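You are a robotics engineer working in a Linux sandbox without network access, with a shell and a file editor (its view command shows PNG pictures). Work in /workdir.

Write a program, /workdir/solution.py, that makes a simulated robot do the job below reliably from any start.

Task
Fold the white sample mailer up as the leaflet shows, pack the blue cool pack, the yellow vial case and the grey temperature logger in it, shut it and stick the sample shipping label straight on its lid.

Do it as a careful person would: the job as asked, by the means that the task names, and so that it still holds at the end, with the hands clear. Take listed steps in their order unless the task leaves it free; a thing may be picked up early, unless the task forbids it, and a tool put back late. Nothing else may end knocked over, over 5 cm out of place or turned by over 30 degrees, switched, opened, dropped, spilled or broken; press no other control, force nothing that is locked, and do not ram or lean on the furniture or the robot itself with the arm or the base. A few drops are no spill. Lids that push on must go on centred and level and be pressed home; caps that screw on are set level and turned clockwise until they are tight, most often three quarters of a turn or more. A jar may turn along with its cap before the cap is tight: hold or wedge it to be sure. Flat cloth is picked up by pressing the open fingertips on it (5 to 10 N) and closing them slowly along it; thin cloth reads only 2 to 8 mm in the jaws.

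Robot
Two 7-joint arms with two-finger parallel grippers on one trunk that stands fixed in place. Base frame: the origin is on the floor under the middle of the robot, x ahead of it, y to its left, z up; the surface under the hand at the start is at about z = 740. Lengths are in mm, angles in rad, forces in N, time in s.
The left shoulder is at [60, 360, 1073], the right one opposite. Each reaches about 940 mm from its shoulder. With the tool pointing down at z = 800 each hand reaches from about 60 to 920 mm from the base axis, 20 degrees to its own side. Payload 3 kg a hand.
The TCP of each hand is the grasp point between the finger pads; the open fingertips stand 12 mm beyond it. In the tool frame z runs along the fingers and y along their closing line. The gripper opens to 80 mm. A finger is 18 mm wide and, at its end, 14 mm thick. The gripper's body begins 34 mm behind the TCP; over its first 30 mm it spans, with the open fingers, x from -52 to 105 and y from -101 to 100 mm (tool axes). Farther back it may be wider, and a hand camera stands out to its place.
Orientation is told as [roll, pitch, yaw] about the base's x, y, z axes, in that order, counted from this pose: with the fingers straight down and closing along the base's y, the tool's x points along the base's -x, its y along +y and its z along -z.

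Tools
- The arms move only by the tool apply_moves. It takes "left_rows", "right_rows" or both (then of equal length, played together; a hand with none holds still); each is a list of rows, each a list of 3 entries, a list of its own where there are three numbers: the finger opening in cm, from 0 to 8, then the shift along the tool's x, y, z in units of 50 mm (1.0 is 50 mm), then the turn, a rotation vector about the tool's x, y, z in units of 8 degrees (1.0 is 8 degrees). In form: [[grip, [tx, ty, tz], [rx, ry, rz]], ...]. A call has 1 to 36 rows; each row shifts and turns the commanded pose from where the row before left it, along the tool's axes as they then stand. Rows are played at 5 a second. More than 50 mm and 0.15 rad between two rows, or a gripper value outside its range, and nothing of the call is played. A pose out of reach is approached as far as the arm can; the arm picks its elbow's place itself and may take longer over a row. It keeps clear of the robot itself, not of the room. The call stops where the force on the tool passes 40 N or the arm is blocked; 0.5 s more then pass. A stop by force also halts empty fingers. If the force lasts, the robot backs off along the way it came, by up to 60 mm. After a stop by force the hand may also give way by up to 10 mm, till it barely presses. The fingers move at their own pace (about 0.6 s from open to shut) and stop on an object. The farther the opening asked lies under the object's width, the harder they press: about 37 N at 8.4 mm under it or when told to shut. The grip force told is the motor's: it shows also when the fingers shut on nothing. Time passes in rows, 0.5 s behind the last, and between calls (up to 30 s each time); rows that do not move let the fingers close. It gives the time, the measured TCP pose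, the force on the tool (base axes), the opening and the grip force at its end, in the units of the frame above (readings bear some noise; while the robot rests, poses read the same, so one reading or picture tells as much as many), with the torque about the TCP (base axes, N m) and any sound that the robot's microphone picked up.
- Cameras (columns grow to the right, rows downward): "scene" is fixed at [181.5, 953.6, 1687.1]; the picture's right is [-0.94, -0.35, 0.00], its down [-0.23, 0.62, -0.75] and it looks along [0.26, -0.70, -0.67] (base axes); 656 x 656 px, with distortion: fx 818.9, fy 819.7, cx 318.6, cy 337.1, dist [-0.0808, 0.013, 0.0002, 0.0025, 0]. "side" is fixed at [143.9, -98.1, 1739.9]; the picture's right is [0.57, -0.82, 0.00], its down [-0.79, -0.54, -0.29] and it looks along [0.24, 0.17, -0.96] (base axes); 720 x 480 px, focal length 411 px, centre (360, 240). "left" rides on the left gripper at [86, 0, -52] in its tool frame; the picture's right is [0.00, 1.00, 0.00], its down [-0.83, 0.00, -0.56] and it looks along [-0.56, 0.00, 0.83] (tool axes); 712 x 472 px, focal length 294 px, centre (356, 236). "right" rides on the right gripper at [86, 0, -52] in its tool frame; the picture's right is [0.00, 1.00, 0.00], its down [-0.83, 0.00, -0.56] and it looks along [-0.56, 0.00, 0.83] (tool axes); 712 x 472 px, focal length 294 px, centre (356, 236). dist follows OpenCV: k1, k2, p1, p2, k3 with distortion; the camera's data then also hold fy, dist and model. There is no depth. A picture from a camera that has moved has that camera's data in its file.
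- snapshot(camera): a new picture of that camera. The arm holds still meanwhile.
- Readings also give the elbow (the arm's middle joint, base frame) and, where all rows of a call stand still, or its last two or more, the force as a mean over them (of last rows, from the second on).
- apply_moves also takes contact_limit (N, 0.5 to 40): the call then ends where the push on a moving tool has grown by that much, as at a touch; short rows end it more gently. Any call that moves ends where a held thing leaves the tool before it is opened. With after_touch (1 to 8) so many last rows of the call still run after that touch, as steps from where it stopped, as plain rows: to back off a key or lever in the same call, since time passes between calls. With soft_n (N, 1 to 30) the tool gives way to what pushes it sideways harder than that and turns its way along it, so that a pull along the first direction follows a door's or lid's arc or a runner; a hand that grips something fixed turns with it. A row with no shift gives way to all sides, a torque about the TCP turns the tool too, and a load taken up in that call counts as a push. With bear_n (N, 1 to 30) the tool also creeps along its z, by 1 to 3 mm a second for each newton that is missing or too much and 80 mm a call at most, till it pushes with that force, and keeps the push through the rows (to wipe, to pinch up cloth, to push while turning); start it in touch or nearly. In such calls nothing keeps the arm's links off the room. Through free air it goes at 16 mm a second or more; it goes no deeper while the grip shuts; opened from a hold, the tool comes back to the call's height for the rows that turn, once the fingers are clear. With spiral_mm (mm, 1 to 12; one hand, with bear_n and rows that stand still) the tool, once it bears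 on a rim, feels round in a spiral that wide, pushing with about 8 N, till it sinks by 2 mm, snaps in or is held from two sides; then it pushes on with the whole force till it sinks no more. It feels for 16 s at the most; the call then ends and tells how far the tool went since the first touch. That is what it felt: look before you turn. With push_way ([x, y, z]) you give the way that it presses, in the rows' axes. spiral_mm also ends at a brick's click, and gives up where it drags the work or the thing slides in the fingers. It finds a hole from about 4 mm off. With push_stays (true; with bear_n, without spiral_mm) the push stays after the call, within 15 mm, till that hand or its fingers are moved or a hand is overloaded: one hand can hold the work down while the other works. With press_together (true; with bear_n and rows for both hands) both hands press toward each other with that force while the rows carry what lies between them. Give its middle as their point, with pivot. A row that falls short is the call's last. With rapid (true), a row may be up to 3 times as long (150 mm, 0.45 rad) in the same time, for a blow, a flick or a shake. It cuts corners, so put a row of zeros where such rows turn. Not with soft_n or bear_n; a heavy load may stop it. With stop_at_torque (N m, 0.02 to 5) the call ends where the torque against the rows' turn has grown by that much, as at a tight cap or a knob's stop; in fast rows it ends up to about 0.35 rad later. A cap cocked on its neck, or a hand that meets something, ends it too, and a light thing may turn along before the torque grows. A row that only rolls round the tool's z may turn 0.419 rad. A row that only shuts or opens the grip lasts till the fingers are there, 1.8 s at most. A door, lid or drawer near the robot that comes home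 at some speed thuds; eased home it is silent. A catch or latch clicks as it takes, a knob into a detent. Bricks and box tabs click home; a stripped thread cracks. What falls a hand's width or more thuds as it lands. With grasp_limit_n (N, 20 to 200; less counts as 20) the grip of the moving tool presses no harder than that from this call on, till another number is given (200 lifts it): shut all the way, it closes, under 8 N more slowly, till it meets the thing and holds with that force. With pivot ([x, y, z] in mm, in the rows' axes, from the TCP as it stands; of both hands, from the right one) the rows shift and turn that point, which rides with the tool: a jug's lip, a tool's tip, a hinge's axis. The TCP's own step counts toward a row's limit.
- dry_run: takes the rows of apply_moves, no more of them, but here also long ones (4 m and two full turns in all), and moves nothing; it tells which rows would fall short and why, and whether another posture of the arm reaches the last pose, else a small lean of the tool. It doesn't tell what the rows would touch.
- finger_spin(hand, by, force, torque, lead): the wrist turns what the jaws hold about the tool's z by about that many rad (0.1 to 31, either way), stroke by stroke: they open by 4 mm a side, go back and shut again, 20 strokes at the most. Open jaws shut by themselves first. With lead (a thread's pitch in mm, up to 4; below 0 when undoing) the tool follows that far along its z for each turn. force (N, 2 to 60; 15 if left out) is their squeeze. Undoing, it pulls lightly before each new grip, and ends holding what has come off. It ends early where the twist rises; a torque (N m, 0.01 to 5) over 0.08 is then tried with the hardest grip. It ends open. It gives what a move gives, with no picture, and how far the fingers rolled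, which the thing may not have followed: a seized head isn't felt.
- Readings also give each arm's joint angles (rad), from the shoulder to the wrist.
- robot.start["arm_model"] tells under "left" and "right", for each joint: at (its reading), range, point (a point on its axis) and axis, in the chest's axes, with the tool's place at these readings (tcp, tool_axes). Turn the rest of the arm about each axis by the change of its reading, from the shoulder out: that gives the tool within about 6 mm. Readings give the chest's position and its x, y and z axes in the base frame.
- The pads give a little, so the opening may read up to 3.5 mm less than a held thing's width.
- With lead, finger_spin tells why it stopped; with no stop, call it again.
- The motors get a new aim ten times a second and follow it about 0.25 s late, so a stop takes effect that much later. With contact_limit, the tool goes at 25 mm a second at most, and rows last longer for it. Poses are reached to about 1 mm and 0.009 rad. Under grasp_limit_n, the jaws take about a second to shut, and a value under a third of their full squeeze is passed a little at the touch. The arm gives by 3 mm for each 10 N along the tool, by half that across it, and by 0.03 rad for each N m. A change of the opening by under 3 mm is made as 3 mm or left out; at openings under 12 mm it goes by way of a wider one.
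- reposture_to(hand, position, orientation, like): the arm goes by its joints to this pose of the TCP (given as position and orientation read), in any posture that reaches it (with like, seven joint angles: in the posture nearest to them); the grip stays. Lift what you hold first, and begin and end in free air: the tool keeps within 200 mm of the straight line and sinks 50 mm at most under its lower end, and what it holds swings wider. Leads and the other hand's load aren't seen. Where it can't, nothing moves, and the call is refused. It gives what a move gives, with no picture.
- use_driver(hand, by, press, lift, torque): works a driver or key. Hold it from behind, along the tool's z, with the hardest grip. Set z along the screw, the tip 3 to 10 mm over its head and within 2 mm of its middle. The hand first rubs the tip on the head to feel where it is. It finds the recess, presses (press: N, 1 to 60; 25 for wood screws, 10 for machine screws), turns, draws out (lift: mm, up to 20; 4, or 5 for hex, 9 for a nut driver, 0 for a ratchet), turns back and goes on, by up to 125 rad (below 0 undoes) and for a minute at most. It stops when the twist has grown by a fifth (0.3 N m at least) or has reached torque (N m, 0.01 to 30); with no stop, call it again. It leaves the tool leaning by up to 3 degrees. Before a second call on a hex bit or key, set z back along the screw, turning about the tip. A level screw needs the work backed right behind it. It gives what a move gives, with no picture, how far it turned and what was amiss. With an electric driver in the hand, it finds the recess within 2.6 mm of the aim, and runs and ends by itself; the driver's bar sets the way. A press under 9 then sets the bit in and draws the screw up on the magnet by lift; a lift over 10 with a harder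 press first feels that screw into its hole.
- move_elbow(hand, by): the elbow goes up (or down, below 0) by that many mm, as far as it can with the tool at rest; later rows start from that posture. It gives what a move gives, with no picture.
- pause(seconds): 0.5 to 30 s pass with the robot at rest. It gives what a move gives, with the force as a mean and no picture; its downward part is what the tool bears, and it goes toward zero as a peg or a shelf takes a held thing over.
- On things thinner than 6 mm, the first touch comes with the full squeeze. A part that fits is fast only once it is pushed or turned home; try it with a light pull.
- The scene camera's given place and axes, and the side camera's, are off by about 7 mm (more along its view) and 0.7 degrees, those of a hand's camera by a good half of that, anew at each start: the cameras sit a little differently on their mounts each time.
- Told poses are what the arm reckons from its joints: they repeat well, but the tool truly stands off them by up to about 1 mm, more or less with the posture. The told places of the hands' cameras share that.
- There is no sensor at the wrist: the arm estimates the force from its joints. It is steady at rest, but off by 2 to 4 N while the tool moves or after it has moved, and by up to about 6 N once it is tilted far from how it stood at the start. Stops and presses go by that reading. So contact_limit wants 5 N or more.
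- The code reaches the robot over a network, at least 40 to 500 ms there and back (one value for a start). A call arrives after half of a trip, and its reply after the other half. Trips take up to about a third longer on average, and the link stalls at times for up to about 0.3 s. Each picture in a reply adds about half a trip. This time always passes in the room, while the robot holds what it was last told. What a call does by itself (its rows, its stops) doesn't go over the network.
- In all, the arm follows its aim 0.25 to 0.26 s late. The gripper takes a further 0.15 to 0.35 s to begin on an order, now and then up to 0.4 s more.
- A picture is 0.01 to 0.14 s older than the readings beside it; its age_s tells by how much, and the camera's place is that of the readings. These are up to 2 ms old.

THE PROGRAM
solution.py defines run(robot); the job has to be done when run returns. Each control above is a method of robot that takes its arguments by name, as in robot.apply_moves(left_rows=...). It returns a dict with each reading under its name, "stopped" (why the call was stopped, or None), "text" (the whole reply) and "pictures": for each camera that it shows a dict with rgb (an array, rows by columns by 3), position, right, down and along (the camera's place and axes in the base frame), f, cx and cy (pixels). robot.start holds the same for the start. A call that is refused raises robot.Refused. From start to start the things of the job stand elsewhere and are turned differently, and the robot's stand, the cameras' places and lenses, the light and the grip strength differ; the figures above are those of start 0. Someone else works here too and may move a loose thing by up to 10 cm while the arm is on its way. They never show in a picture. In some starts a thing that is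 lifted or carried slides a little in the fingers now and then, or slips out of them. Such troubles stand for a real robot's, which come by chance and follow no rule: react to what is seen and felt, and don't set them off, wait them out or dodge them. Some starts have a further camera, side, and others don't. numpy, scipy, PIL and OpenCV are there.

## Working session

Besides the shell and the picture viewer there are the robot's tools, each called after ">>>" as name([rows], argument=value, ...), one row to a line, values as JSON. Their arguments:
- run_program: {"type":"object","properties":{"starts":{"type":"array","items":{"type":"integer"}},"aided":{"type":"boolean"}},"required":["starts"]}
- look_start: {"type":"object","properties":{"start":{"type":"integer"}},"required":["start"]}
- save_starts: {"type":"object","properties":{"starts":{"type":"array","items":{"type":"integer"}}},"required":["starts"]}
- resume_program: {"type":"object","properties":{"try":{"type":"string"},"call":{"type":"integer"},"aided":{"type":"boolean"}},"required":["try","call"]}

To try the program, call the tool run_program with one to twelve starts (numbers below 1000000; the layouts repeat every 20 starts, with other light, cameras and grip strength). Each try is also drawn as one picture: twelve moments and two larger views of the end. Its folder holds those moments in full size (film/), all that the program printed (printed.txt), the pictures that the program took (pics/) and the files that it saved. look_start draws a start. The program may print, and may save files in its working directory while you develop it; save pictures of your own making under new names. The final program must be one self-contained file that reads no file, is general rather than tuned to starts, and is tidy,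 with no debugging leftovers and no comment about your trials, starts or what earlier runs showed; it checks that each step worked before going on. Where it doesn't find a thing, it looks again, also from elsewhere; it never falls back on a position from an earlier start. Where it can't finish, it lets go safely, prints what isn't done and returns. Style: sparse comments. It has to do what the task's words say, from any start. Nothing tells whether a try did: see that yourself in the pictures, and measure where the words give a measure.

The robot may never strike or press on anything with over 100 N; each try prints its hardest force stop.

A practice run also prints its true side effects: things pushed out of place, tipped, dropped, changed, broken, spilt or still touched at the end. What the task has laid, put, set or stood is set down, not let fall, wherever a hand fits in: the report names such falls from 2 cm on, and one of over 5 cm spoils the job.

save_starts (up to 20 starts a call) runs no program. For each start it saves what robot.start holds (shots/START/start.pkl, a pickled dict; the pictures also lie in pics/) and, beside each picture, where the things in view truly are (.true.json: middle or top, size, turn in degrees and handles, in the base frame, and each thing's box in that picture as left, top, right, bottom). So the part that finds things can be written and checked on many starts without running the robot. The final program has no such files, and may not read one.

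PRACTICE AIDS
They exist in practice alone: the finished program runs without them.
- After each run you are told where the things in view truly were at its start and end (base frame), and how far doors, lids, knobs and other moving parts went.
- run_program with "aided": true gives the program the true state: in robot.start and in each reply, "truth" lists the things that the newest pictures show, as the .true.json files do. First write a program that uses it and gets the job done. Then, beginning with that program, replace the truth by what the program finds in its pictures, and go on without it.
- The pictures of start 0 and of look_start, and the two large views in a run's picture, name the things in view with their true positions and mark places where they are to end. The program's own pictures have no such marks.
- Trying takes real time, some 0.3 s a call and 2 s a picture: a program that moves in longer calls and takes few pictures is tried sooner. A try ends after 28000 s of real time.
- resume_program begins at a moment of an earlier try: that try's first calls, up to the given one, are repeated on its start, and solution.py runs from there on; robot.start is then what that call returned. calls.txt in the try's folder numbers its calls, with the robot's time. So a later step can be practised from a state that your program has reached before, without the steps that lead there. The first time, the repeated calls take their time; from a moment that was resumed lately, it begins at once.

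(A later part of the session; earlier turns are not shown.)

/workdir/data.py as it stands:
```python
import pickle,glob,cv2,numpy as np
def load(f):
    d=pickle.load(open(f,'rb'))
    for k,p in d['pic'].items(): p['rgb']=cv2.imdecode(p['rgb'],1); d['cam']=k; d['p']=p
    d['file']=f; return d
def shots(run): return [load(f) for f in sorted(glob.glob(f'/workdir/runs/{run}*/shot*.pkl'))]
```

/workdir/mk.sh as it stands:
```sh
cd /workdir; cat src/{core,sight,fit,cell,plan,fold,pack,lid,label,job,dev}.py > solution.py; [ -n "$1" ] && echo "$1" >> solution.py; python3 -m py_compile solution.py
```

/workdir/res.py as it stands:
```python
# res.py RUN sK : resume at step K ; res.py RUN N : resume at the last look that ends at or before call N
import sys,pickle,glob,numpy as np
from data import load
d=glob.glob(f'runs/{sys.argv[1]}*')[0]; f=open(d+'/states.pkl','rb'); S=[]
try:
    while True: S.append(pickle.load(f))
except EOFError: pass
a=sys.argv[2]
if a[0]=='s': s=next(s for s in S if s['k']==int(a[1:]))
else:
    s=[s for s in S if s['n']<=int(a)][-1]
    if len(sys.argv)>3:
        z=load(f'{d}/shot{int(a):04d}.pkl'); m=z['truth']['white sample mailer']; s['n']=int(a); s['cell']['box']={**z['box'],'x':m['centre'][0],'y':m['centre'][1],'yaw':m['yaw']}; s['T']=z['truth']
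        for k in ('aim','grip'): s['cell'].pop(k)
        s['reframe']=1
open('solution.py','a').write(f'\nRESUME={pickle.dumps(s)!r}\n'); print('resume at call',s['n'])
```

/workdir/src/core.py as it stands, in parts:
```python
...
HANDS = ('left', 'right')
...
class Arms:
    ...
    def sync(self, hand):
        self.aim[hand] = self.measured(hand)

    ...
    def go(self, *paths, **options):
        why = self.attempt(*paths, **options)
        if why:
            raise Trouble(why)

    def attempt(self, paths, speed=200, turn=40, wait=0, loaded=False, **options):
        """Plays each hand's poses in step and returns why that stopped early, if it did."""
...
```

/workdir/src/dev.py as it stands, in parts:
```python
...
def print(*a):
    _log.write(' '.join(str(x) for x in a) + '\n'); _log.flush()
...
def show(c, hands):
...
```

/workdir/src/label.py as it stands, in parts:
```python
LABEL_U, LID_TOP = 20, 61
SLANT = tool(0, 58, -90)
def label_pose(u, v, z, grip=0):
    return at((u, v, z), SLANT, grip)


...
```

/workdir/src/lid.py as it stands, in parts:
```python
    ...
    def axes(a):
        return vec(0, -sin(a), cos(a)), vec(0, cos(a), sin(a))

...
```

```bash
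cd /workdir; python3 - <<'E'
from PIL import Image
import glob
fs=['459_left','467_left','471_left','472_right','476_left','482_left']
W=Image.new('RGB',(712*2,472*3))
for i,f in enumerate(fs): W.paste(Image.open(f'runs/064_start1/pics/{f}.png'),((i%2)*712,(i//2)*472))
W.save('v/m.png')
E
grep -n "label\|LAB" runs/061_start1/log.txt | sed -n 1,30p | cut -c1-200; grep -A30 "STEP 16" runs/061_start1/log.txt | cut -c1-230
```

```text
23:  # after cool pack: [-98.5 101.3   8. ] y22 t0 vial case: [-144.9    1.5    9. ] y1 t0 logger: [ 495.4 -295.2    8. ] y145 t0 label: [ 544.4 -133.7   75. ] y-21 t0
234:  # after cool pack: [-39.2   2.7  11. ] y91 t0 vial case: [-324.5  115.3    9. ] y23 t0 logger: [380.3  80.4   8. ] y167 t0 label: [365.2 248.5  75. ] y1 t0
251:  # after cool pack: [-39.4   2.9  11. ] y91 t0 vial case: [45.6 -1.8 12. ] y92 t0 logger: [378.3  79.4   8. ] y167 t0 label: [363.7 247.5  75. ] y1 t0
269:  # after cool pack: [-40.7   2.5  11. ] y91 t0 vial case: [45.2 -1.1 12. ] y91 t0 logger: [ 5.2 -1.8 20. ] y91 t33 label: [363.1 247.5  75. ] y1 t0
376:STEP 16 sticking the label on call 394
377:[395 t=1079 peel_label:1340] l[-281.1  -19.3  222.6] e[-1.1  0.7  0.3] F[0 2 1] g80 | box [-3.7 -0.2  2. ] y-0.4 t0 bw=91 fw=89 l=91 rbe=90 rfe=90 riw=89 rlw=95 row=90 rwt=90 tf=88
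378:[396 t=1082 peel_label:1342] r[ -0.1 -20.2 201. ] e[-0.1 -0.2 -1.3] F[-1  0  0] g80 | box [-361.6 -245.     2. ] y0.3 t0 fw=89 lbe=90 lfe=90 liw=85 llw=101 low=90 lwt=95 l=91 tf=88
379:[398 t=1088 peel_label:1348] Jr5:0.11 r[ -0.1 -65.  100.7] e[-0.1  0.4 -0.8] F[-1  0  1] g29 | box [-363.6 -243.3    2. ] y0.2 t0 lbe=90 lfe=90 liw=85 llw=101 low=90 lwt=95 l=91 rbe=90 rwt=90
380:[399 t=1090 peel_label:1350] Jr5:0.12 r[ -0.1 -37.1  86.2] e[-0.1  0.4  0.7] F[-1  0  0] g29 | box [-363.6 -243.3    2. ] y0.2 t0 fw=89 lbe=90 lfe=90 liw=85 llw=101 low=90 lwt=95 l=91 rbe=90
381:[400 t=1092 peel_label:1351] r[ -0.2 -37.6  89.9] e[-0.2 -0.1  0.4] F[0 0 1] g0 | box [-363.6 -243.3    2. ] y0.2 t0 fw=89 lbe=90 lfe=90 liw=85 llw=101 low=90 lwt=95 l=91 rbe=90
382:[401 t=1096 peel_label:1352] r[  -0.1 -104.5  157.8] e[-0.1  0.9  1.3] F[ 0 -1  0] g0 | box [-363.6 -243.3    2. ] y0.2 t0 lbe=90 lfe=90 liw=85 llw=101 low=90 lwt=95 l=91 rbe=90 rwt=90
383:[402 t=1100 stick_label:1364] l[ 59.4  10.5 247.5] e[-0.6  0.5  0.2] F[0 1 0] g80 r[160.1 -31.4 142.2] e[0.1 1.  0.7] F[0 0 1] g0 | box [-3.7 -0.2  2. ] y-0.4 t0 bw=91 fw=89 l=91 rbe=90 rfe=90 riw
384:[404 t=1109 stick_label:1366] l[-159.9   31.1  165.3] e[-1.1  0.1  0.9] F[-1  4  0] g0 r[ 19.7 -31.5 147.6] e[-0.3  0.9  0.1] F[-1 -1  0] g0 | box [-3.7 -0.2  2. ] y-0.4 t0 bw=91 fw=89 lwt=95 l=91
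385:[405 t=1112 stick_label:1367] r[ 20.3 -35.9  82.4] e[ 0.3  0.6 -0.1] F[-2 -1  2] g0 | box [-3.7 -0.2  2. ] y-0.4 t0 bw=91 fw=89 l=91 rbe=90 rfe=90 riw=89 rlw=95 row=90 rwt=90 tf=88
386:[406 t=1115 stick_label:1368] l[11.3 31.5 87.4] e[0.  0.5 1. ] F[-2  4  1] g0 | box [-3.7 -0.2  2. ] y-0.4 t0 bw=91 fw=89 l=91 rbe=90 rfe=90 riw=89 rlw=95 row=90 rwt=90 tf=88
387:[407 t=1117 stick_label:1369] l[11.  31.6 77.4] e[-0.3  0.6  1. ] F[-1  4  3] g0 | box [-3.7 -0.2  2. ] y-0.4 t0 bw=91 fw=89 l=91 rbe=90 rfe=90 riw=89 rlw=95 row=90 rwt=90 tf=88
389:[409 t=1122 stick_label:1371] l[11.3 32.2 76. ] e[0.  0.  0.1] F[-2  2  9] g0 r[ 20.1 -36.4  85.7] e[0.1 0.1 0.2] F[-1 -1  1] g12 | box [-3.7 -0.2  2. ] y-0.4 t0 bw=91 fw=89 l=91 rbe=90 rfe=90 riw
390:[410 t=1124 stick_label:1372] l[11.3 32.3 76. ] e[0.  0.1 0.1] F[-2  3  9] g0 r[ 20.2 -70.1  89.3] e[ 0.2  0.4 -0.2] F[-1  1  0] g12 | box [-3.7 -0.2  2. ] y-0.4 t0 bw=91 fw=89 l=91 rbe=90 rfe=90 
391:[411 t=1128 stick_label:1373] l[11.3 32.2 75.6] e[ 0.   0.  -0.3] F[-1  3  9] g0 r[200.4 -39.  212.9] e[0.4 1.  0.6] F[-1 -1  0] g0 | box [-3.7 -0.2  1. ] y-0.4 t0 bw=91 fw=89 llw=101 l=91 rbe=90 
393:[413 t=1135 stick_label:1375] l[-280.1  -17.7  221.2] e[-0.1  2.3 -1.1] F[2 1 0] g80 | box [-3.7 -0.2  1. ] y-0.4 t0 lfe=90 low=90 lwt=94 l=91 rbe=90 rfe=90 riw=89 rlw=95 row=90 rwt=90
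394:[414 t=1139 stick_label:1379] r[19.3 11.8 86.8] e[-0.7 -0.2  5.5] F[ 1 -4 12] g0 | box [-4.7  0.8  1. ] y-0.4 t0 bw=91 fw=89 l=92 rbe=90 rfe=90 riw=89 rlw=95 row=90 rwt=90 tf=88
396:[415 t=1141 stick_label:1380] r[18.1 12.8 87.2] e[-1.9  0.8 17.9] F[-1 -1  4] g0 | box [-4.7  0.8  1. ] y-0.4 t0 bw=91 fw=89 l=92 rbe=90 rfe=90 riw=89 rlw=95 row=90 rwt=90 tf=88
398:sticking the label on: stopped in row 6 (right hand): the force on the tool passed its limit at 42 N (the readings are from after the stop); the commanded pose is now the measured one
415:  # after cool pack: [-41.7   3.2  11. ] y90 t0 vial case: [48.  -5.2 12. ] y90 t0 logger: [ 5.  -2.7 11. ] y90 t0 label: [110.7 -58.6 179. ] y-10 t97
STEP 16 sticking the label on call 394
[395 t=1079 peel_label:1340] l[-281.1  -19.3  222.6] e[-1.1  0.7  0.3] F[0 2 1] g80 | box [-3.7 -0.2  2. ] y-0.4 t0 bw=91 fw=89 l=91 rbe=90 rfe=90 riw=89 rlw=95 row=90 rwt=90 tf=88
[396 t=1082 peel_label:1342] r[ -0.1 -20.2 201. ] e[-0.1 -0.2 -1.3] F[-1  0  0] g80 | box [-361.6 -245.     2. ] y0.3 t0 fw=89 lbe=90 lfe=90 liw=85 llw=101 low=90 lwt=95 l=91 tf=88
[398 t=1088 peel_label:1348] Jr5:0.11 r[ -0.1 -65.  100.7] e[-0.1  0.4 -0.8] F[-1  0  1] g29 | box [-363.6 -243.3    2. ] y0.2 t0 lbe=90 lfe=90 liw=85 llw=101 low=90 lwt=95 l=91 rbe=90 rwt=90
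[399 t=1090 peel_label:1350] Jr5:0.12 r[ -0.1 -37.1  86.2] e[-0.1  0.4  0.7] F[-1  0  0] g29 | box [-363.6 -243.3    2. ] y0.2 t0 fw=89 lbe=90 lfe=90 liw=85 llw=101 low=90 lwt=95 l=91 rbe=90
[400 t=1092 peel_label:1351] r[ -0.2 -37.6  89.9] e[-0.2 -0.1  0.4] F[0 0 1] g0 | box [-363.6 -243.3    2. ] y0.2 t0 fw=89 lbe=90 lfe=90 liw=85 llw=101 low=90 lwt=95 l=91 rbe=90
[401 t=1096 peel_label:1352] r[  -0.1 -104.5  157.8] e[-0.1  0.9  1.3] F[ 0 -1  0] g0 | box [-363.6 -243.3    2. ] y0.2 t0 lbe=90 lfe=90 liw=85 llw=101 low=90 lwt=95 l=91 rbe=90 rwt=90
[402 t=1100 stick_label:1364] l[ 59.4  10.5 247.5] e[-0.6  0.5  0.2] F[0 1 0] g80 r[160.1 -31.4 142.2] e[0.1 1.  0.7] F[0 0 1] g0 | box [-3.7 -0.2  2. ] y-0.4 t0 bw=91 fw=89 l=91 rbe=90 rfe=90 riw=89 rlw=95 row=90 rwt=90 tf=88
[404 t=1109 stick_label:1366] l[-159.9   31.1  165.3] e[-1.1  0.1  0.9] F[-1  4  0] g0 r[ 19.7 -31.5 147.6] e[-0.3  0.9  0.1] F[-1 -1  0] g0 | box [-3.7 -0.2  2. ] y-0.4 t0 bw=91 fw=89 lwt=95 l=91 rfe=90 riw=89 rlw=95 row=90 rwt=9
[405 t=1112 stick_label:1367] r[ 20.3 -35.9  82.4] e[ 0.3  0.6 -0.1] F[-2 -1  2] g0 | box [-3.7 -0.2  2. ] y-0.4 t0 bw=91 fw=89 l=91 rbe=90 rfe=90 riw=89 rlw=95 row=90 rwt=90 tf=88
[406 t=1115 stick_label:1368] l[11.3 31.5 87.4] e[0.  0.5 1. ] F[-2  4  1] g0 | box [-3.7 -0.2  2. ] y-0.4 t0 bw=91 fw=89 l=91 rbe=90 rfe=90 riw=89 rlw=95 row=90 rwt=90 tf=88
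[407 t=1117 stick_label:1369] l[11.  31.6 77.4] e[-0.3  0.6  1. ] F[-1  4  3] g0 | box [-3.7 -0.2  2. ] y-0.4 t0 bw=91 fw=89 l=91 rbe=90 rfe=90 riw=89 rlw=95 row=90 rwt=90 tf=88
[408 t=1120 bear:265] l[11.3 32.2 75.9] e[ 0.   1.2 -0.5] F[-2  2  9] g0 | box [-3.7 -0.2  2. ] y-0.4 t0 bw=91 fw=89 l=91 rbe=90 rfe=90 riw=89 rlw=95 row=90 rwt=90 tf=88
[409 t=1122 stick_label:1371] l[11.3 32.2 76. ] e[0.  0.  0.1] F[-2  2  9] g0 r[ 20.1 -36.4  85.7] e[0.1 0.1 0.2] F[-1 -1  1] g12 | box [-3.7 -0.2  2. ] y-0.4 t0 bw=91 fw=89 l=91 rbe=90 rfe=90 riw=89 rlw=95 row=90 rwt=90 tf=88
[410 t=1124 stick_label:1372] l[11.3 32.3 76. ] e[0.  0.1 0.1] F[-2  3  9] g0 r[ 20.2 -70.1  89.3] e[ 0.2  0.4 -0.2] F[-1  1  0] g12 | box [-3.7 -0.2  2. ] y-0.4 t0 bw=91 fw=89 l=91 rbe=90 rfe=90 riw=89 rlw=95 row=90 rwt=90 tf=88
[411 t=1128 stick_label:1373] l[11.3 32.2 75.6] e[ 0.   0.  -0.3] F[-1  3  9] g0 r[200.4 -39.  212.9] e[0.4 1.  0.6] F[-1 -1  0] g0 | box [-3.7 -0.2  1. ] y-0.4 t0 bw=91 fw=89 llw=101 l=91 rbe=90 riw=89 rlw=95 row=90 rwt=90 tf=88
[412 t=1130 ease:277] l[10.3 31.4 95.7] e[-1.  -0.8 -4.2] F[-1  4  1] g0 | box [-3.7 -0.2  1. ] y-0.4 t0 bw=91 fw=89 llw=101 l=91 rbe=90 riw=89 rlw=95 row=90 rwt=90 tf=88
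[413 t=1135 stick_label:1375] l[-280.1  -17.7  221.2] e[-0.1  2.3 -1.1] F[2 1 0] g80 | box [-3.7 -0.2  1. ] y-0.4 t0 lfe=90 low=90 lwt=94 l=91 rbe=90 rfe=90 riw=89 rlw=95 row=90 rwt=90
[414 t=1139 stick_label:1379] r[19.3 11.8 86.8] e[-0.7 -0.2  5.5] F[ 1 -4 12] g0 | box [-4.7  0.8  1. ] y-0.4 t0 bw=91 fw=89 l=92 rbe=90 rfe=90 riw=89 rlw=95 row=90 rwt=90 tf=88
  ! 415 stopped in row 6 (right hand): the force on the tool passed its limit at 42 N 
[415 t=1141 stick_label:1380] r[18.1 12.8 87.2] e[-1.9  0.8 17.9] F[-1 -1  4] g0 | box [-4.7  0.8  1. ] y-0.4 t0 bw=91 fw=89 l=92 rbe=90 rfe=90 riw=89 rlw=95 row=90 rwt=90 tf=88
[416 t=1142 restore:230] l[-280.2  -20.3  222.6] e[-0.2 -0.3  0.3] F[ 0  2 -1] g80 | box [-4.7  0.8  1. ] y-0.4 t0 bw=91 fw=89 l=92 rbe=90 rfe=90 riw=89 rlw=95 row=90 rwt=90 tf=88
sticking the label on: stopped in row 6 (right hand): the force on the tool passed its limit at 42 N (the readings are from after the stop); the commanded pose is now the measured one
[417 t=1143 back_out:248] l[-280.2  -20.3  222.6] e[-0.2 -0.3  0.3] F[ 0  2 -1] g80 | box [-4.7  0.8  1. ] y-0.4 t0 bw=91 fw=89 l=92 rbe=90 rfe=90 riw=89 rlw=95 row=90 rwt=90 tf=88
[418 t=1144 retreat:724] l[-280.2  -20.3  222.6] e[-0.2 -0.3  0.3] F[ 0  2 -1] g80 | box [-4.7  0.8  1. ] y-0.4 t0 bw=91 fw=89 l=92 rbe=90 rfe=90 riw=89 rlw=95 row=90 rwt=90 tf=88
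[419 t=1145 back_out:248] r[18.2 12.8 82.4] e[-1.8  0.8 10.1] F[-2 -1 24] g0 | box [-4.7  0.8  1. ] y-0.4 t0 bw=91 fw=89 l=92 rbe=90 rfe=90 riw=89 rlw=95 row=90 rwt=90 tf=88
[420 t=1146 back_out:248] r[19.6 12.4 81.2] e[-0.4  0.4 -0.1] F[-3  0  4] g0 | box [-3.7  0.8  1. ] y-0.4 t0 bw=91 fw=89 l=92 rbe=90 rfe=90 riw=89 rlw=95 row=90 rwt=90 tf=88
[421 t=1148 back_out:248] r[35.4  7.1 91. ] e[ 0.4 -0.6 -1.2] F[-1 -1  0] g0 | box [ 4.2 -2.4  1. ] y2.6 t0 bw=91 fw=89 l=91 rbe=90 rfe=90 riw=89 rlw=95 row=90 rwt=90 tf=88
[422 t=1149 back_out:248] r[ 50.2   2.6 102.5] e[ 0.2 -0.7 -0.6] F[0 0 0] g0 | box [13.2 -3.7  1. ] y5.6 t0 bw=91 fw=89 l=91 rbe=90 rfe=90 riw=89 rlw=95 row=90 rwt=90 tf=88
[423 t=1150 back_out:248] r[ 65.5  -1.4 113.1] e[ 0.5 -0.4 -0.9] F[-1 -1  0] g0 | box [13.2 -4.7  1. ] y5.6 t0 bw=91 fw=89 l=91 rbe=90 rfe=90 riw=89 rlw=95 row=90 rwt=90 tf=88
[424 t=1152 back_out:248] r[ 80.4  -6.  124.5] e[ 0.4 -0.6 -0.5] F[ 0  0 -1] g0 | box [13.2 -4.7  1. ] y5.6 t0 bw=91 fw=89 l=91 rbe=90 rfe=90 riw=89 rlw=95 row=90 rwt=90 tf=88
```

View /workdir/v/m.png

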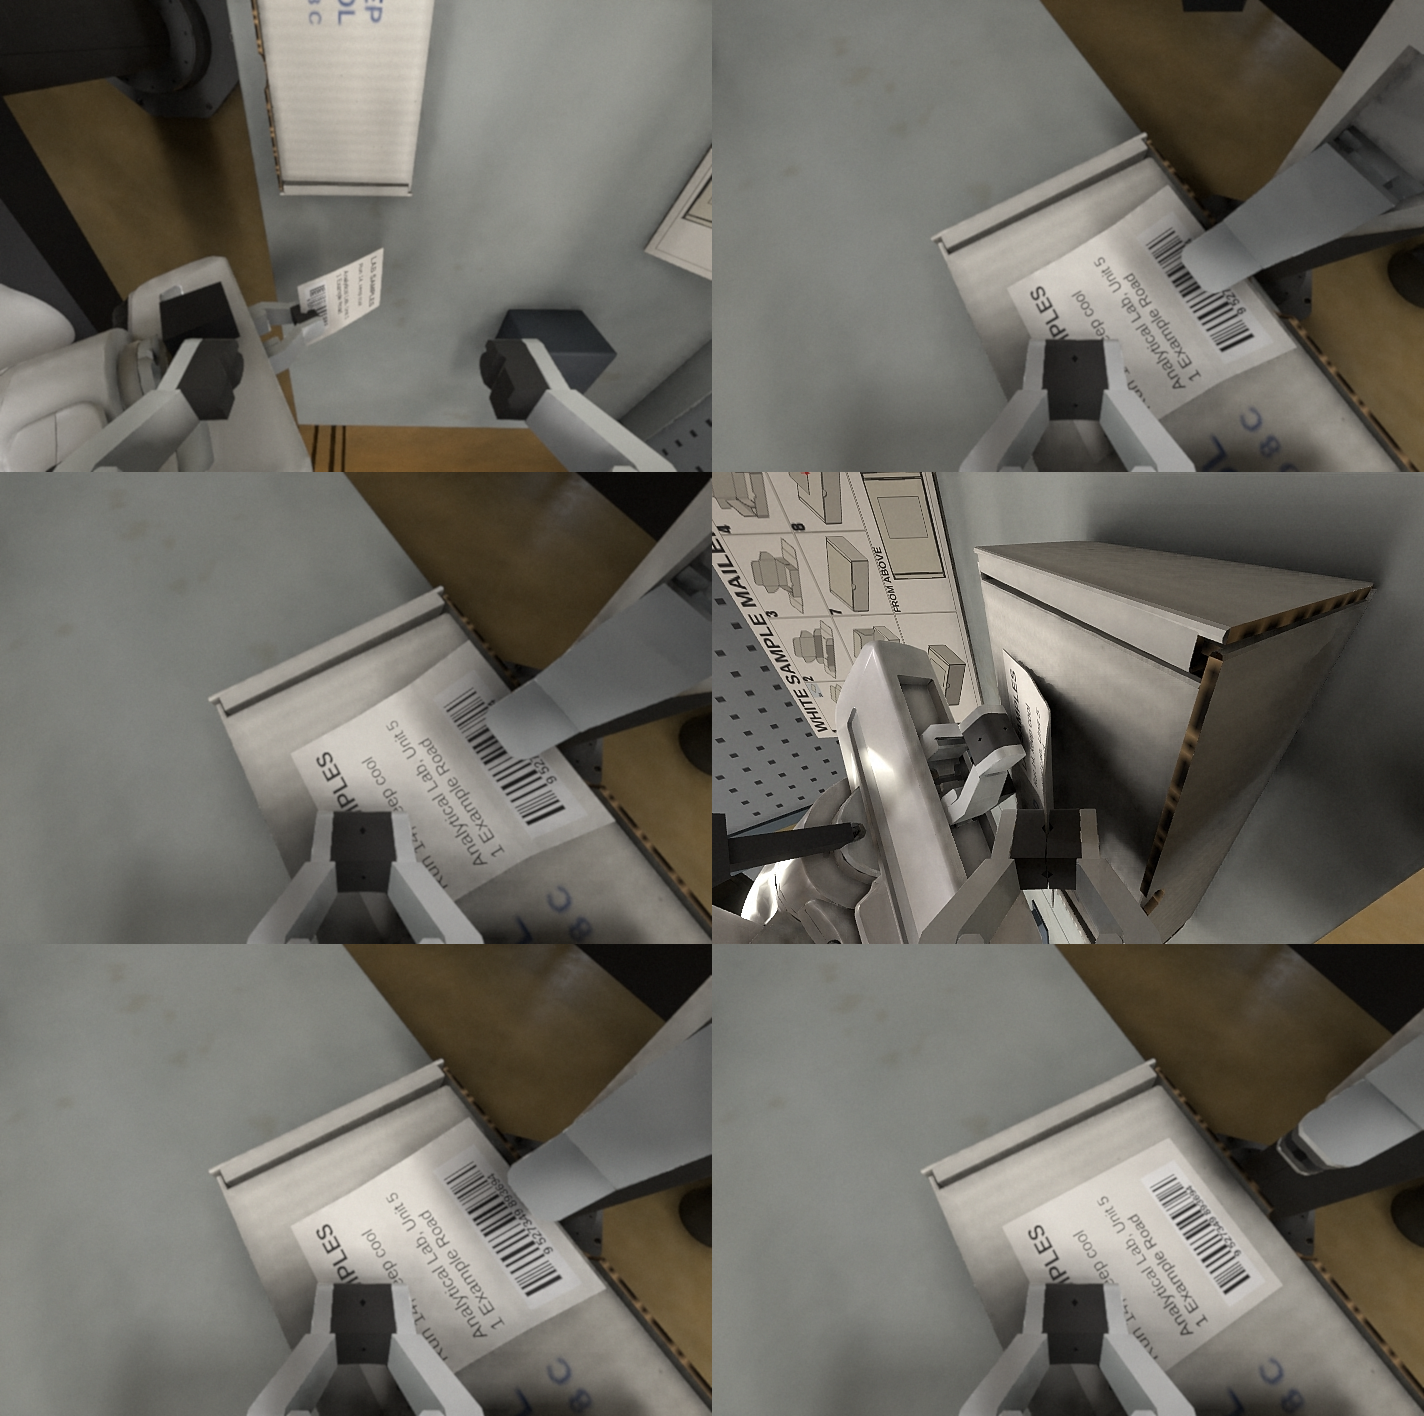

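```bash
cd /workdir; ls runs/061_start1 | tail -12; python3 - <<'E'
from data import load
import glob,numpy as np,cv2
from PIL import Image
ims=[]
for r in ('061_start1','064_start1','061_start4'):
    for f in sorted(glob.glob(f'runs/{r}/shot*.pkl'))[-12:]:
        z=load(f)
        if 'label' in z['step']:
            t=z['truth'].get('sample shipping label'); print(r,f[-8:-4],list(z['pic']),{k:v for k,v in t.items() if k not in('name','box')}, 'sample shipping label' in z['fresh'])
E
cat runs/061_start1/printed.txt | tail -5; grep -n "" runs/061_start1/calls.txt | sed -n 404,414p | cut -c1-200
```

```text
shot0393.pkl
shot0394.pkl
shot0397.pkl
shot0403.pkl
shot0428.pkl
shot0429.pkl
shot0431.pkl
shot0432.pkl
shot0434.pkl
shot0435.pkl
solution.py
states.pkl
061_start1 0397 ['right'] {'centre': [793.0, -368.0, 815.0], 'size': [70.0, 80.0, 0.0], 'yaw': -89.0, 'tilt': 0, 'foot_top_z': [814.0, 816.0]} True
061_start1 0403 ['left'] {'centre': [551.0, -172.0, 858.0], 'size': [70.0, 80.0, 0.0], 'yaw': -88.0, 'tilt': 37, 'foot_top_z': [834.0, 882.0]} True
061_start1 0428 ['left'] {'centre': [495.0, -123.0, 919.0], 'size': [70.0, 80.0, 0.0], 'yaw': -12.0, 'tilt': 78, 'foot_top_z': [869.0, 969.0]} True
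061_start1 0429 ['right'] {'centre': [493.0, -135.0, 919.0], 'size': [70.0, 80.0, 0.0], 'yaw': -30.0, 'tilt': 106, 'foot_top_z': [871.0, 968.0]} True
061_start1 0431 ['left'] {'centre': [485.0, -385.0, 1015.0], 'size': [70.0, 80.0, 0.0], 'yaw': -6.0, 'tilt': 98, 'foot_top_z': [967.0, 1063.0]} True
061_start1 0432 ['right'] {'centre': [484.0, -384.0, 1015.0], 'size': [70.0, 80.0, 0.0], 'yaw': -4.0, 'tilt': 97, 'foot_top_z': [966.0, 1064.0]} True
061_start1 0434 ['left'] {'centre': [499.0, -148.0, 919.0], 'size': [70.0, 80.0, 0.0], 'yaw': -96.0, 'tilt': 98, 'foot_top_z': [867.0, 970.0]} True
061_start1 0435 ['right'] {'centre': [499.0, -148.0, 919.0], 'size': [70.0, 80.0, 0.0], 'yaw': -93.0, 'tilt': 97, 'foot_top_z': [867.0, 970.0]} True
064_start1 0397 ['right'] {'centre': [793.0, -368.0, 815.0], 'size': [70.0, 80.0, 0.0], 'yaw': -89.0, 'tilt': 0, 'foot_top_z': [814.0, 816.0]} True
064_start1 0403 ['left'] {'centre': [550.0, -172.0, 858.0], 'size': [70.0, 80.0, 0.0], 'yaw': -88.0, 'tilt': 37, 'foot_top_z': [834.0, 881.0]} True
064_start1 0411 ['left'] {'centre': [547.0, -32.0, 811.0], 'size': [70.0, 80.0, 0.0], 'yaw': -88.0, 'tilt': 12, 'foot_top_z': [800.0, 821.0]} True
064_start1 0414 ['left'] {'centre': [547.0, -32.0, 811.0], 'size': [70.0, 80.0, 0.0], 'yaw': -89.0, 'tilt': 12, 'foot_top_z': [800.0, 821.0]} True
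064_start1 0415 ['right'] {'centre': [547.0, -32.0, 811.0], 'size': [70.0, 80.0, 0.0], 'yaw': -89.0, 'tilt': 12, 'foot_top_z': [800.0, 821.0]} True
064_start1 0419 ['left'] {'centre': [546.0, -32.0, 808.0], 'size': [70.0, 80.0, 0.0], 'yaw': -89.0, 'tilt': 12, 'foot_top_z': [800.0, 816.0]} True
064_start1 0422 ['left'] {'centre': [546.0, -33.0, 799.0], 'size': [70.0, 80.0, 0.0], 'yaw': -89.0, 'tilt': 2, 'foot_top_z': [797.0, 801.0]} True
064_start1 0425 ['left'] {'centre': [546.0, -33.0, 799.0], 'size': [70.0, 80.0, 0.0], 'yaw': -89.0, 'tilt': 2, 'foot_top_z': [797.0, 801.0]} True
061_start4 0397 ['right'] {'centre': [699.0, -197.0, 815.0], 'size': [70.0, 80.0, 0.0], 'yaw': -102.0, 'tilt': 0, 'foot_top_z': [814.0, 816.0]} True
061_start4 0403 ['left'] {'centre': [548.0, 7.0, 857.0], 'size': [70.0, 80.0, 0.0], 'yaw': -92.0, 'tilt': 37, 'foot_top_z': [833.0, 881.0]} True
061_start4 0439 ['left'] {'centre': [552.0, 148.0, 799.0], 'size': [70.0, 80.0, 0.0], 'yaw': -92.0, 'tilt': 2, 'foot_top_z': [797.0, 801.0]} True
061_start4 0440 ['right'] {'centre': [552.0, 148.0, 799.0], 'size': [70.0, 80.0, 0.0], 'yaw': -92.0, 'tilt': 2, 'foot_top_z': [797.0, 801.0]} True
DONE
404:404 1108.6 s apply_moves
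405:405 1112.1 s apply_moves
406:406 1115.1 s apply_moves
407:407 1117.0 s apply_moves
408:408 1119.7 s apply_moves
409:409 1121.5 s apply_moves
410:410 1124.4 s apply_moves
411:411 1128.3 s apply_moves
412:412 1130.2 s apply_moves
413:413 1135.0 s apply_moves
414:414 1138.7 s apply_moves
```

```bash
cd /workdir; cat > x1.py <<'E'
def shot(cell,cams=('left',)):
    for c in cams: cell.robot.snapshot(camera=c)
def stick_label(cell):
    def laying(v, z, grip=0):
        return label_pose(LABEL_U, v, LID_TOP + z, grip)
    cell.sync('left'); cell.aim['right']=(cell.origin+cell.axes@laying(-26,15)[0], cell.axes@SLANT); cell.grip={'left':0,'right':0}
    show(cell,HANDS)
    cell.go({'right': laying(-26, 18, 12)}, wait=3)
    cell.attempt({'right': [laying(v, z, 12) for v, z in ((-32, 19), (-42, 19), (-60, 22))]}, 20)
    shot(cell,HANDS)
    cell.go({'right': laying(-80, 60, 12)}, 100)
    shot(cell,HANDS)
    raise SystemExit
E
bash mk.sh "$(cat x1.py)"; python3 res.py 061_start1 s16
```

```text
resume at call 394
```

>>> resume_program(try="061_start1", call=408, aided=true)

```text
start 1: the program ran to its end; ended at 1129 s after 7 calls; force stops 0; side effects: wm label is still touched; wm box lid is still touched; picture: runs/065_start1/film.png
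truly, at the start (base frame, mm): white sample mailer middle [587.0, -76.0, 741.0], turned -67.0 degrees; blue cool pack middle [766.0, 316.0, 748.0], turned -46.0 degrees; white sample mailer inside top [591.0, -74.0, 743.0], turned -67.0 degrees; yellow vial case middle [710.0, 187.0, 749.0], turned -67.0 degrees; grey temperature logger middle [625.0, -384.0, 748.0], turned 77.0 degrees; sample shipping label middle [793.0, -368.0, 815.0], turned -89.0 degrees; white sample mailer right front ear middle [554.0, -214.0, 741.0], turned to -0.0 degrees (shut 90.0, open 0.0); white sample mailer front wall middle [508.0, -109.0, 741.0], turned to 0.0 degrees (shut 90.0, open 0.0); white sample mailer right outer wall middle [634.0, -189.0, 741.0], turned to -0.0 degrees (shut 90.0, open 0.0); white sample mailer right wall top middle [647.0, -219.0, 741.0], turned to 0.0 degrees (shut 90.0, open 0.0); white sample mailer right inner wall middle [659.0, -248.0, 741.0], turned to 0.0 degrees (shut 90.0, open 0.0); white sample mailer left lid wing middle [705.0, 85.0, 741.0], turned to 0.0 degrees (shut 90.0, open 0.0); white sample mailer left back ear middle [621.0, 63.0, 741.0], turned to 0.0 degrees (shut 90.0, open 0.0); white sample mailer left inner wall middle [515.0, 96.0, 741.0], turned to 0.0 degrees (shut 90.0, open 0.0); white sample mailer left wall top middle [527.0, 67.0, 741.0], turned to 0.0 degrees (shut 90.0, open 0.0); white sample mailer left outer wall middle [540.0, 37.0, 741.0], turned to -0.0 degrees (shut 90.0, open 0.0)
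truly, at the end (base frame, mm): white sample mailer middle [546.0, -10.0, 741.0], turned -89.0 degrees; sample shipping label middle [486.0, -34.0, 838.0], turned -89.0 degrees; white sample mailer lid middle [547.0, -10.0, 798.0], turned to 91.3 degrees (shut 90.0, open 0.0); white sample mailer back wall middle [603.0, -9.0, 771.0], turned to 90.6 degrees (shut 90.0, open 0.0); white sample mailer right lid wing middle [549.0, -90.0, 776.0], turned to 94.8 degrees (shut 90.0, open 0.0); white sample mailer right wall top middle [548.0, -100.0, 800.0], turned to 90.0 degrees (shut 90.0, open 0.0); white sample mailer right inner wall middle [548.0, -97.0, 771.0], turned to 89.3 degrees (shut 90.0, open 0.0); white sample mailer right outer wall middle [548.0, -104.0, 771.0], turned to 89.5 degrees (shut 90.0, open 0.0); white sample mailer tuck flap middle [493.0, -11.0, 770.0], turned to 88.2 degrees (shut 90.0, open 0.0); white sample mailer front wall middle [490.0, -12.0, 770.0], turned to 89.3 degrees (shut 90.0, open 0.0); white sample mailer left lid wing middle [545.0, 68.0, 777.0], turned to 101.1 degrees (shut 90.0, open 0.0); white sample mailer right front ear middle [516.0, -101.0, 769.0], turned to 89.5 degrees (shut 90.0, open 0.0); white sample mailer left wall top middle [544.0, 80.0, 799.0], turned to 94.9 degrees (shut 90.0, open 0.0); white sample mailer left inner wall middle [544.0, 77.0, 770.0], turned to 85.3 degrees (shut 90.0, open 0.0); white sample mailer left outer wall middle [544.0, 83.0, 771.0], turned to 89.6 degrees (shut 90.0, open 0.0); mailer leaflet middle [998.0, 19.0, 873.0], turned -86.0 degrees
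truly, parts that move: white sample mailer right front ear turns from 90 (shut) to 0 (open) degrees: -0 at the start, -0 to 89.5 on the way, 89.5 at the end; white sample mailer front wall turns from 90 (shut) to 0 (open) degrees: 0 at the start, 0 to 89.3 on the way, 89.3 at the end; white sample mailer right outer wall turns from 90 (shut) to 0 (open) degrees: -0 at the start, -0 to 89.5 on the way, 89.5 at the end; white sample mailer right wall top turns from 90 (shut) to 0 (open) degrees: 0 at the start, 0 to 90 on the way, 90 at the end; white sample mailer right inner wall turns from 90 (shut) to 0 (open) degrees: 0 at the start, 0 to 89.3 on the way, 89.3 at the end; white sample mailer left lid wing turns from 90 (shut) to 0 (open) degrees: 0 at the start, 0 to 101.1 on the way, 101.1 at the end; white sample mailer left back ear turns from 90 (shut) to 0 (open) degrees: 0 at the start, 0 to 0 on the way, 0 at the end; white sample mailer left inner wall turns from 90 (shut) to 0 (open) degrees: 0 at the start, 0 to 85.3 on the way, 85.3 at the end
```

```bash
cd /workdir; d=$(ls -d runs/065*); cut -c1-230 $d/log.txt; ls $d/pics
```

```text
STEP 16 sticking the label on call 394
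[394 t=1120 stick_label:1593] l[11.2 32.1 75.9] e[0. 0. 0.] F[-2  2  9] g0 r[ 20.2 -36.1  82.7] e[0.2 0.4 0.2] F[-2 -1  1] g0 | box [-3.7 -0.2  2. ] y-0.4 t0 LAB[18.3  1.2 71. ] y1 t13 z[60. 82.] bw=91 fw=89 liw=85 llw=101 low=90 
[395 t=1122 stick_label:1594] l[11.2 32.1 76. ] e[0.  0.  0.1] F[-2  2  9] g0 r[ 20.2 -36.2  85.7] e[0.2 0.3 0.2] F[-1 -1  1] g12 | box [-3.7 -0.2  2. ] y-0.4 t0 LAB[18.3 -0.8 70. ] y1 t17 z[60. 80.] bw=91 fw=89 liw=85 llw=101 low
[396 t=1124 stick_label:1595] l[11.2 32.2 76. ] e[0.  0.1 0.1] F[-2  3  9] g0 r[ 20.5 -70.2  89.3] e[ 0.5  0.3 -0.2] F[-1  1  0] g12 | box [-3.7 -0.2  2. ] y-0.4 t0 LAB[ 19.4 -35.8  72. ] y-0 t18 z[59. 84.] bw=91 fw=89 liw=85 llw=
[399 t=1127 stick_label:1597] l[11.1 32.  76. ] e[-0.1 -0.1  0.1] F[0 5 8] g0 r[ 20.  -89.9 127.4] e[ 0.   0.6 -0.1] F[1 0 0] g12 | box [-3.7 -0.2  1. ] y-0.4 t0 LAB[ 18.8 -60.8  98. ] y-0 t37 z[ 74. 122.] bw=91 fw=89 liw=85 llw=1
469_left.json
469_left.png
470_right.json
470_right.png
473_left.json
473_left.png
474_right.json
474_right.png
```

```bash
cd /workdir; cat > x1.py <<'E'
def shot(cell,cams=('left',)):
    for c in cams: cell.robot.snapshot(camera=c)
def stick_label(cell):
    def laying(v, z, grip=0):
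        return label_pose(LABEL_U, v, LID_TOP + z, grip)
    cell.sync('left'); cell.aim['right']=(cell.origin+cell.axes@laying(-26,15)[0], cell.axes@SLANT); cell.grip={'left':0,'right':0}
    show(cell,HANDS); shot(cell,HANDS)
    cell.go({'right': laying(-26, 18, 12)}, wait=3); shot(cell,HANDS)
    for v in range(-28,-52,-2):
        cell.attempt({'right': laying(v, 19, 12)}, 20)
        if v in (-34,-44): shot(cell)
    raise SystemExit
E
bash mk.sh "$(cat x1.py)"; python3 res.py 061_start1 s16
```

```text
resume at call 394
```

>>> resume_program(try="061_start1", call=408, aided=true)

```text
start 1: the program ran to its end; ended at 1139 s after 19 calls; force stops 0; side effects: wm label is still touched; wm box lid is still touched; picture: runs/066_start1/film.png
truly, at the start (base frame, mm): white sample mailer middle [587.0, -76.0, 741.0], turned -67.0 degrees; blue cool pack middle [766.0, 316.0, 748.0], turned -46.0 degrees; white sample mailer inside top [591.0, -74.0, 743.0], turned -67.0 degrees; yellow vial case middle [710.0, 187.0, 749.0], turned -67.0 degrees; grey temperature logger middle [625.0, -384.0, 748.0], turned 77.0 degrees; sample shipping label middle [793.0, -368.0, 815.0], turned -89.0 degrees; white sample mailer right front ear middle [554.0, -214.0, 741.0], turned to -0.0 degrees (shut 90.0, open 0.0); white sample mailer front wall middle [508.0, -109.0, 741.0], turned to 0.0 degrees (shut 90.0, open 0.0); white sample mailer right outer wall middle [634.0, -189.0, 741.0], turned to -0.0 degrees (shut 90.0, open 0.0); white sample mailer right wall top middle [647.0, -219.0, 741.0], turned to 0.0 degrees (shut 90.0, open 0.0); white sample mailer right inner wall middle [659.0, -248.0, 741.0], turned to 0.0 degrees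 (shut 90.0, open 0.0); white sample mailer left lid wing middle [705.0, 85.0, 741.0], turned to 0.0 degrees (shut 90.0, open 0.0); white sample mailer left back ear middle [621.0, 63.0, 741.0], turned to 0.0 degrees (shut 90.0, open 0.0); white sample mailer left inner wall middle [515.0, 96.0, 741.0], turned to 0.0 degrees (shut 90.0, open 0.0); white sample mailer left wall top middle [527.0, 67.0, 741.0], turned to 0.0 degrees (shut 90.0, open 0.0); white sample mailer left outer wall middle [540.0, 37.0, 741.0], turned to -0.0 degrees (shut 90.0, open 0.0)
truly, at the end (base frame, mm): white sample mailer middle [546.0, -10.0, 741.0], turned -89.0 degrees; sample shipping label middle [521.0, -33.0, 810.0], turned -89.0 degrees; white sample mailer lid middle [547.0, -10.0, 798.0], turned to 91.3 degrees (shut 90.0, open 0.0); white sample mailer back wall middle [603.0, -9.0, 771.0], turned to 90.6 degrees (shut 90.0, open 0.0); white sample mailer front wall middle [490.0, -11.0, 770.0], turned to 89.4 degrees (shut 90.0, open 0.0); white sample mailer tuck flap middle [493.0, -11.0, 770.0], turned to 88.2 degrees (shut 90.0, open 0.0); white sample mailer right lid wing middle [549.0, -90.0, 776.0], turned to 94.8 degrees (shut 90.0, open 0.0); white sample mailer right wall top middle [548.0, -100.0, 800.0], turned to 90.0 degrees (shut 90.0, open 0.0); white sample mailer right inner wall middle [548.0, -97.0, 771.0], turned to 89.3 degrees (shut 90.0, open 0.0); white sample mailer right front ear middle [516.0, -101.0, 769.0], turned to 89.5 degrees (shut 90.0, open 0.0); white sample mailer right outer wall middle [548.0, -104.0, 771.0], turned to 89.5 degrees (shut 90.0, open 0.0); white sample mailer left lid wing middle [545.0, 68.0, 777.0], turned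 to 101.1 degrees (shut 90.0, open 0.0); white sample mailer left wall top middle [544.0, 80.0, 799.0], turned to 93.9 degrees (shut 90.0, open 0.0); white sample mailer left inner wall middle [545.0, 76.0, 771.0], turned to 85.4 degrees (shut 90.0, open 0.0); white sample mailer left outer wall middle [544.0, 83.0, 771.0], turned to 89.5 degrees (shut 90.0, open 0.0); mailer leaflet middle [998.0, 19.0, 873.0], turned -86.0 degrees
truly, parts that move: white sample mailer right front ear turns from 90 (shut) to 0 (open) degrees: -0 at the start, -0 to 89.5 on the way, 89.5 at the end; white sample mailer front wall turns from 90 (shut) to 0 (open) degrees: 0 at the start, 0 to 89.4 on the way, 89.4 at the end; white sample mailer right outer wall turns from 90 (shut) to 0 (open) degrees: -0 at the start, -0 to 89.5 on the way, 89.5 at the end; white sample mailer right wall top turns from 90 (shut) to 0 (open) degrees: 0 at the start, 0 to 90 on the way, 90 at the end; white sample mailer right inner wall turns from 90 (shut) to 0 (open) degrees: 0 at the start, 0 to 89.3 on the way, 89.3 at the end; white sample mailer left lid wing turns from 90 (shut) to 0 (open) degrees: 0 at the start, 0 to 101.1 on the way, 101.1 at the end; white sample mailer left back ear turns from 90 (shut) to 0 (open) degrees: 0 at the start, 0 to 0 on the way, 0 at the end; white sample mailer left inner wall turns from 90 (shut) to 0 (open) degrees: 0 at the start, 0 to 85.4 on the way, 85.4 at the end
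```

```bash
cd /workdir; d=$(ls -d runs/066*); cut -c1-215 $d/log.txt | sed 's/e\[[^]]*\]//g'; python3 - <<'E'
from PIL import Image
import glob
fs=sorted(glob.glob('runs/066*/pics/*.png'))
W=Image.new('RGB',(712*2,472*3))
for i,f in enumerate(fs[:6]): W.paste(Image.open(f),((i%2)*712,(i//2)*472))
W.save('v/m.png')
E
```

```text
STEP 16 sticking the label on call 394
[394 t=1120 stick_label:1593] l[11.2 32.1 75.9]  F[-2  2  9] g0 r[ 20.2 -36.1  82.7]  F[-2 -1  1] g0 | box [-3.7 -0.2  2. ] y-0.4 t0 LAB[18.3  1.2 71. ] y1 t13 z[60. 82.] bw=91 fw=89 liw=85 
[397 t=1123 stick_label:1594] l[11.2 32.2 76. ]  F[-2  2  9] g0 r[ 20.  -36.3  85.3]  F[-1 -1  1] g12 | box [-3.7 -0.2  2. ] y-0.4 t0 LAB[18.3 -1.8 70. ] y1 t16 z[60. 80.] bw=91 fw=89 
[400 t=1125 stick_label:1596] l[11.2 32.2 76. ]  F[-2  3  9] g0 r[ 20.6 -37.4  86.5]  F[-2  0  1] g12 | box [-3.7 -0.2  2. ] y-0.4 t0 LAB[19.2 -2.8 71. ] y1 t17 z[60. 81.] bw=91 fw=89 
[401 t=1126 stick_label:1596] l[11.2 32.2 76. ]  F[-2  3  9] g0 r[ 19.9 -39.7  86.7]  F[-1  1  2] g12 | box [-3.7 -0.2  2. ] y-0.4 t0 LAB[19.2 -4.8 71. ] y-0 t17 z[60. 81.] bw=91 fw=89
[402 t=1128 stick_label:1596] l[11.2 32.3 76. ]  F[-2  3  8] g0 r[ 20.6 -41.9  86.6]  F[-1  0  1] g12 | box [-3.7 -0.2  2. ] y-0.4 t0 LAB[19.1 -6.8 71. ] y1 t16 z[60. 81.] bw=91 fw=89 liw
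[403 t=1129 stick_label:1596] l[11.2 32.3 76. ]  F[-2  2  9] g0 r[ 19.6 -44.   86.8]  F[0 1 1] g12 | box [-3.7 -0.2  2. ] y-0.4 t0 LAB[19.1 -8.8 71. ] y-0 t17 z[60. 81.] bw=91 fw=89 li
[405 t=1130 stick_label:1596] l[11.2 32.3 76. ]  F[-2  2  9] g0 r[ 20.5 -45.5  86.9]  F[0 1 1] g12 | box [-3.7 -0.2  2. ] y-0.4 t0 LAB[ 19.  -10.8  71. ] y-0 t16 z[60. 82.] bw=91 fw=89 li
[406 t=1132 stick_label:1596] l[11.2 32.3 76. ]  F[-2  3  9] g0 r[ 20.2 -48.   86.6]  F[0 1 0] g12 | box [-3.7 -0.2  2. ] y-0.4 t0 LAB[ 19.  -12.8  71. ] y-0 t16 z[60. 82.] bw=91 fw=89 li
[407 t=1133 stick_label:1596] l[11.1 32.2 76.1]  F[-1  5  8] g0 r[ 19.7 -50.2  86.6]  F[0 1 1] g12 | box [-3.7 -0.2  1. ] y-0.4 t0 LAB[ 18.9 -14.8  71. ] y-0 t15 z[60. 82.] bw=90 fw
[408 t=1134 stick_label:1596] l[11.1 32.1 76. ]  F[-1  4  9] g0 r[ 20.6 -51.7  86.3]  F[0 1 1] g12 | box [-3.7 -0.2  1. ] y-0.4 t0 LAB[ 19.9 -16.8  70. ] y-0 t15 z[60. 81.] bw=90 fw
[409 t=1135 stick_label:1596] l[11.1 32.  76. ]  F[-1  5  9] g0 r[ 20.1 -54.2  86.3]  F[0 1 1] g12 | box [-3.7 -0.2  1. ] y-0.4 t0 LAB[ 18.8 -18.8  70. ] y-0 t15 z[60. 81.] bw=91 fw
[411 t=1137 stick_label:1596] l[11.1 32.  76. ]  F[-1  5  9] g0 r[ 20.1 -56.4  86.5]  F[0 0 1] g12 | box [-3.7 -0.2  1. ] y-0.4 t0 LAB[ 18.8 -21.8  70. ] y-0 t15 z[60. 81.] bw=91 fw
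[412 t=1138 stick_label:1596] l[11.1 32.  76. ]  F[-1  4  9] g0 r[ 20.5 -58.3  86.3]  F[0 0 1] g12 | box [-3.7 -0.2  1. ] y-0.4 t0 LAB[ 19.7 -22.8  70. ] y-0 t15 z[60. 81.] bw=91 fw
[413 t=1139 stick_label:1596] l[11.1 32.  76. ]  F[-1  4  9] g0 r[ 20.1 -60.4  86.4]  F[0 0 1] g12 | box [-3.7 -0.2  1. ] y-0.4 t0 LAB[ 18.7 -25.8  70. ] y-0 t15 z[60. 81.] bw=91 fw
```

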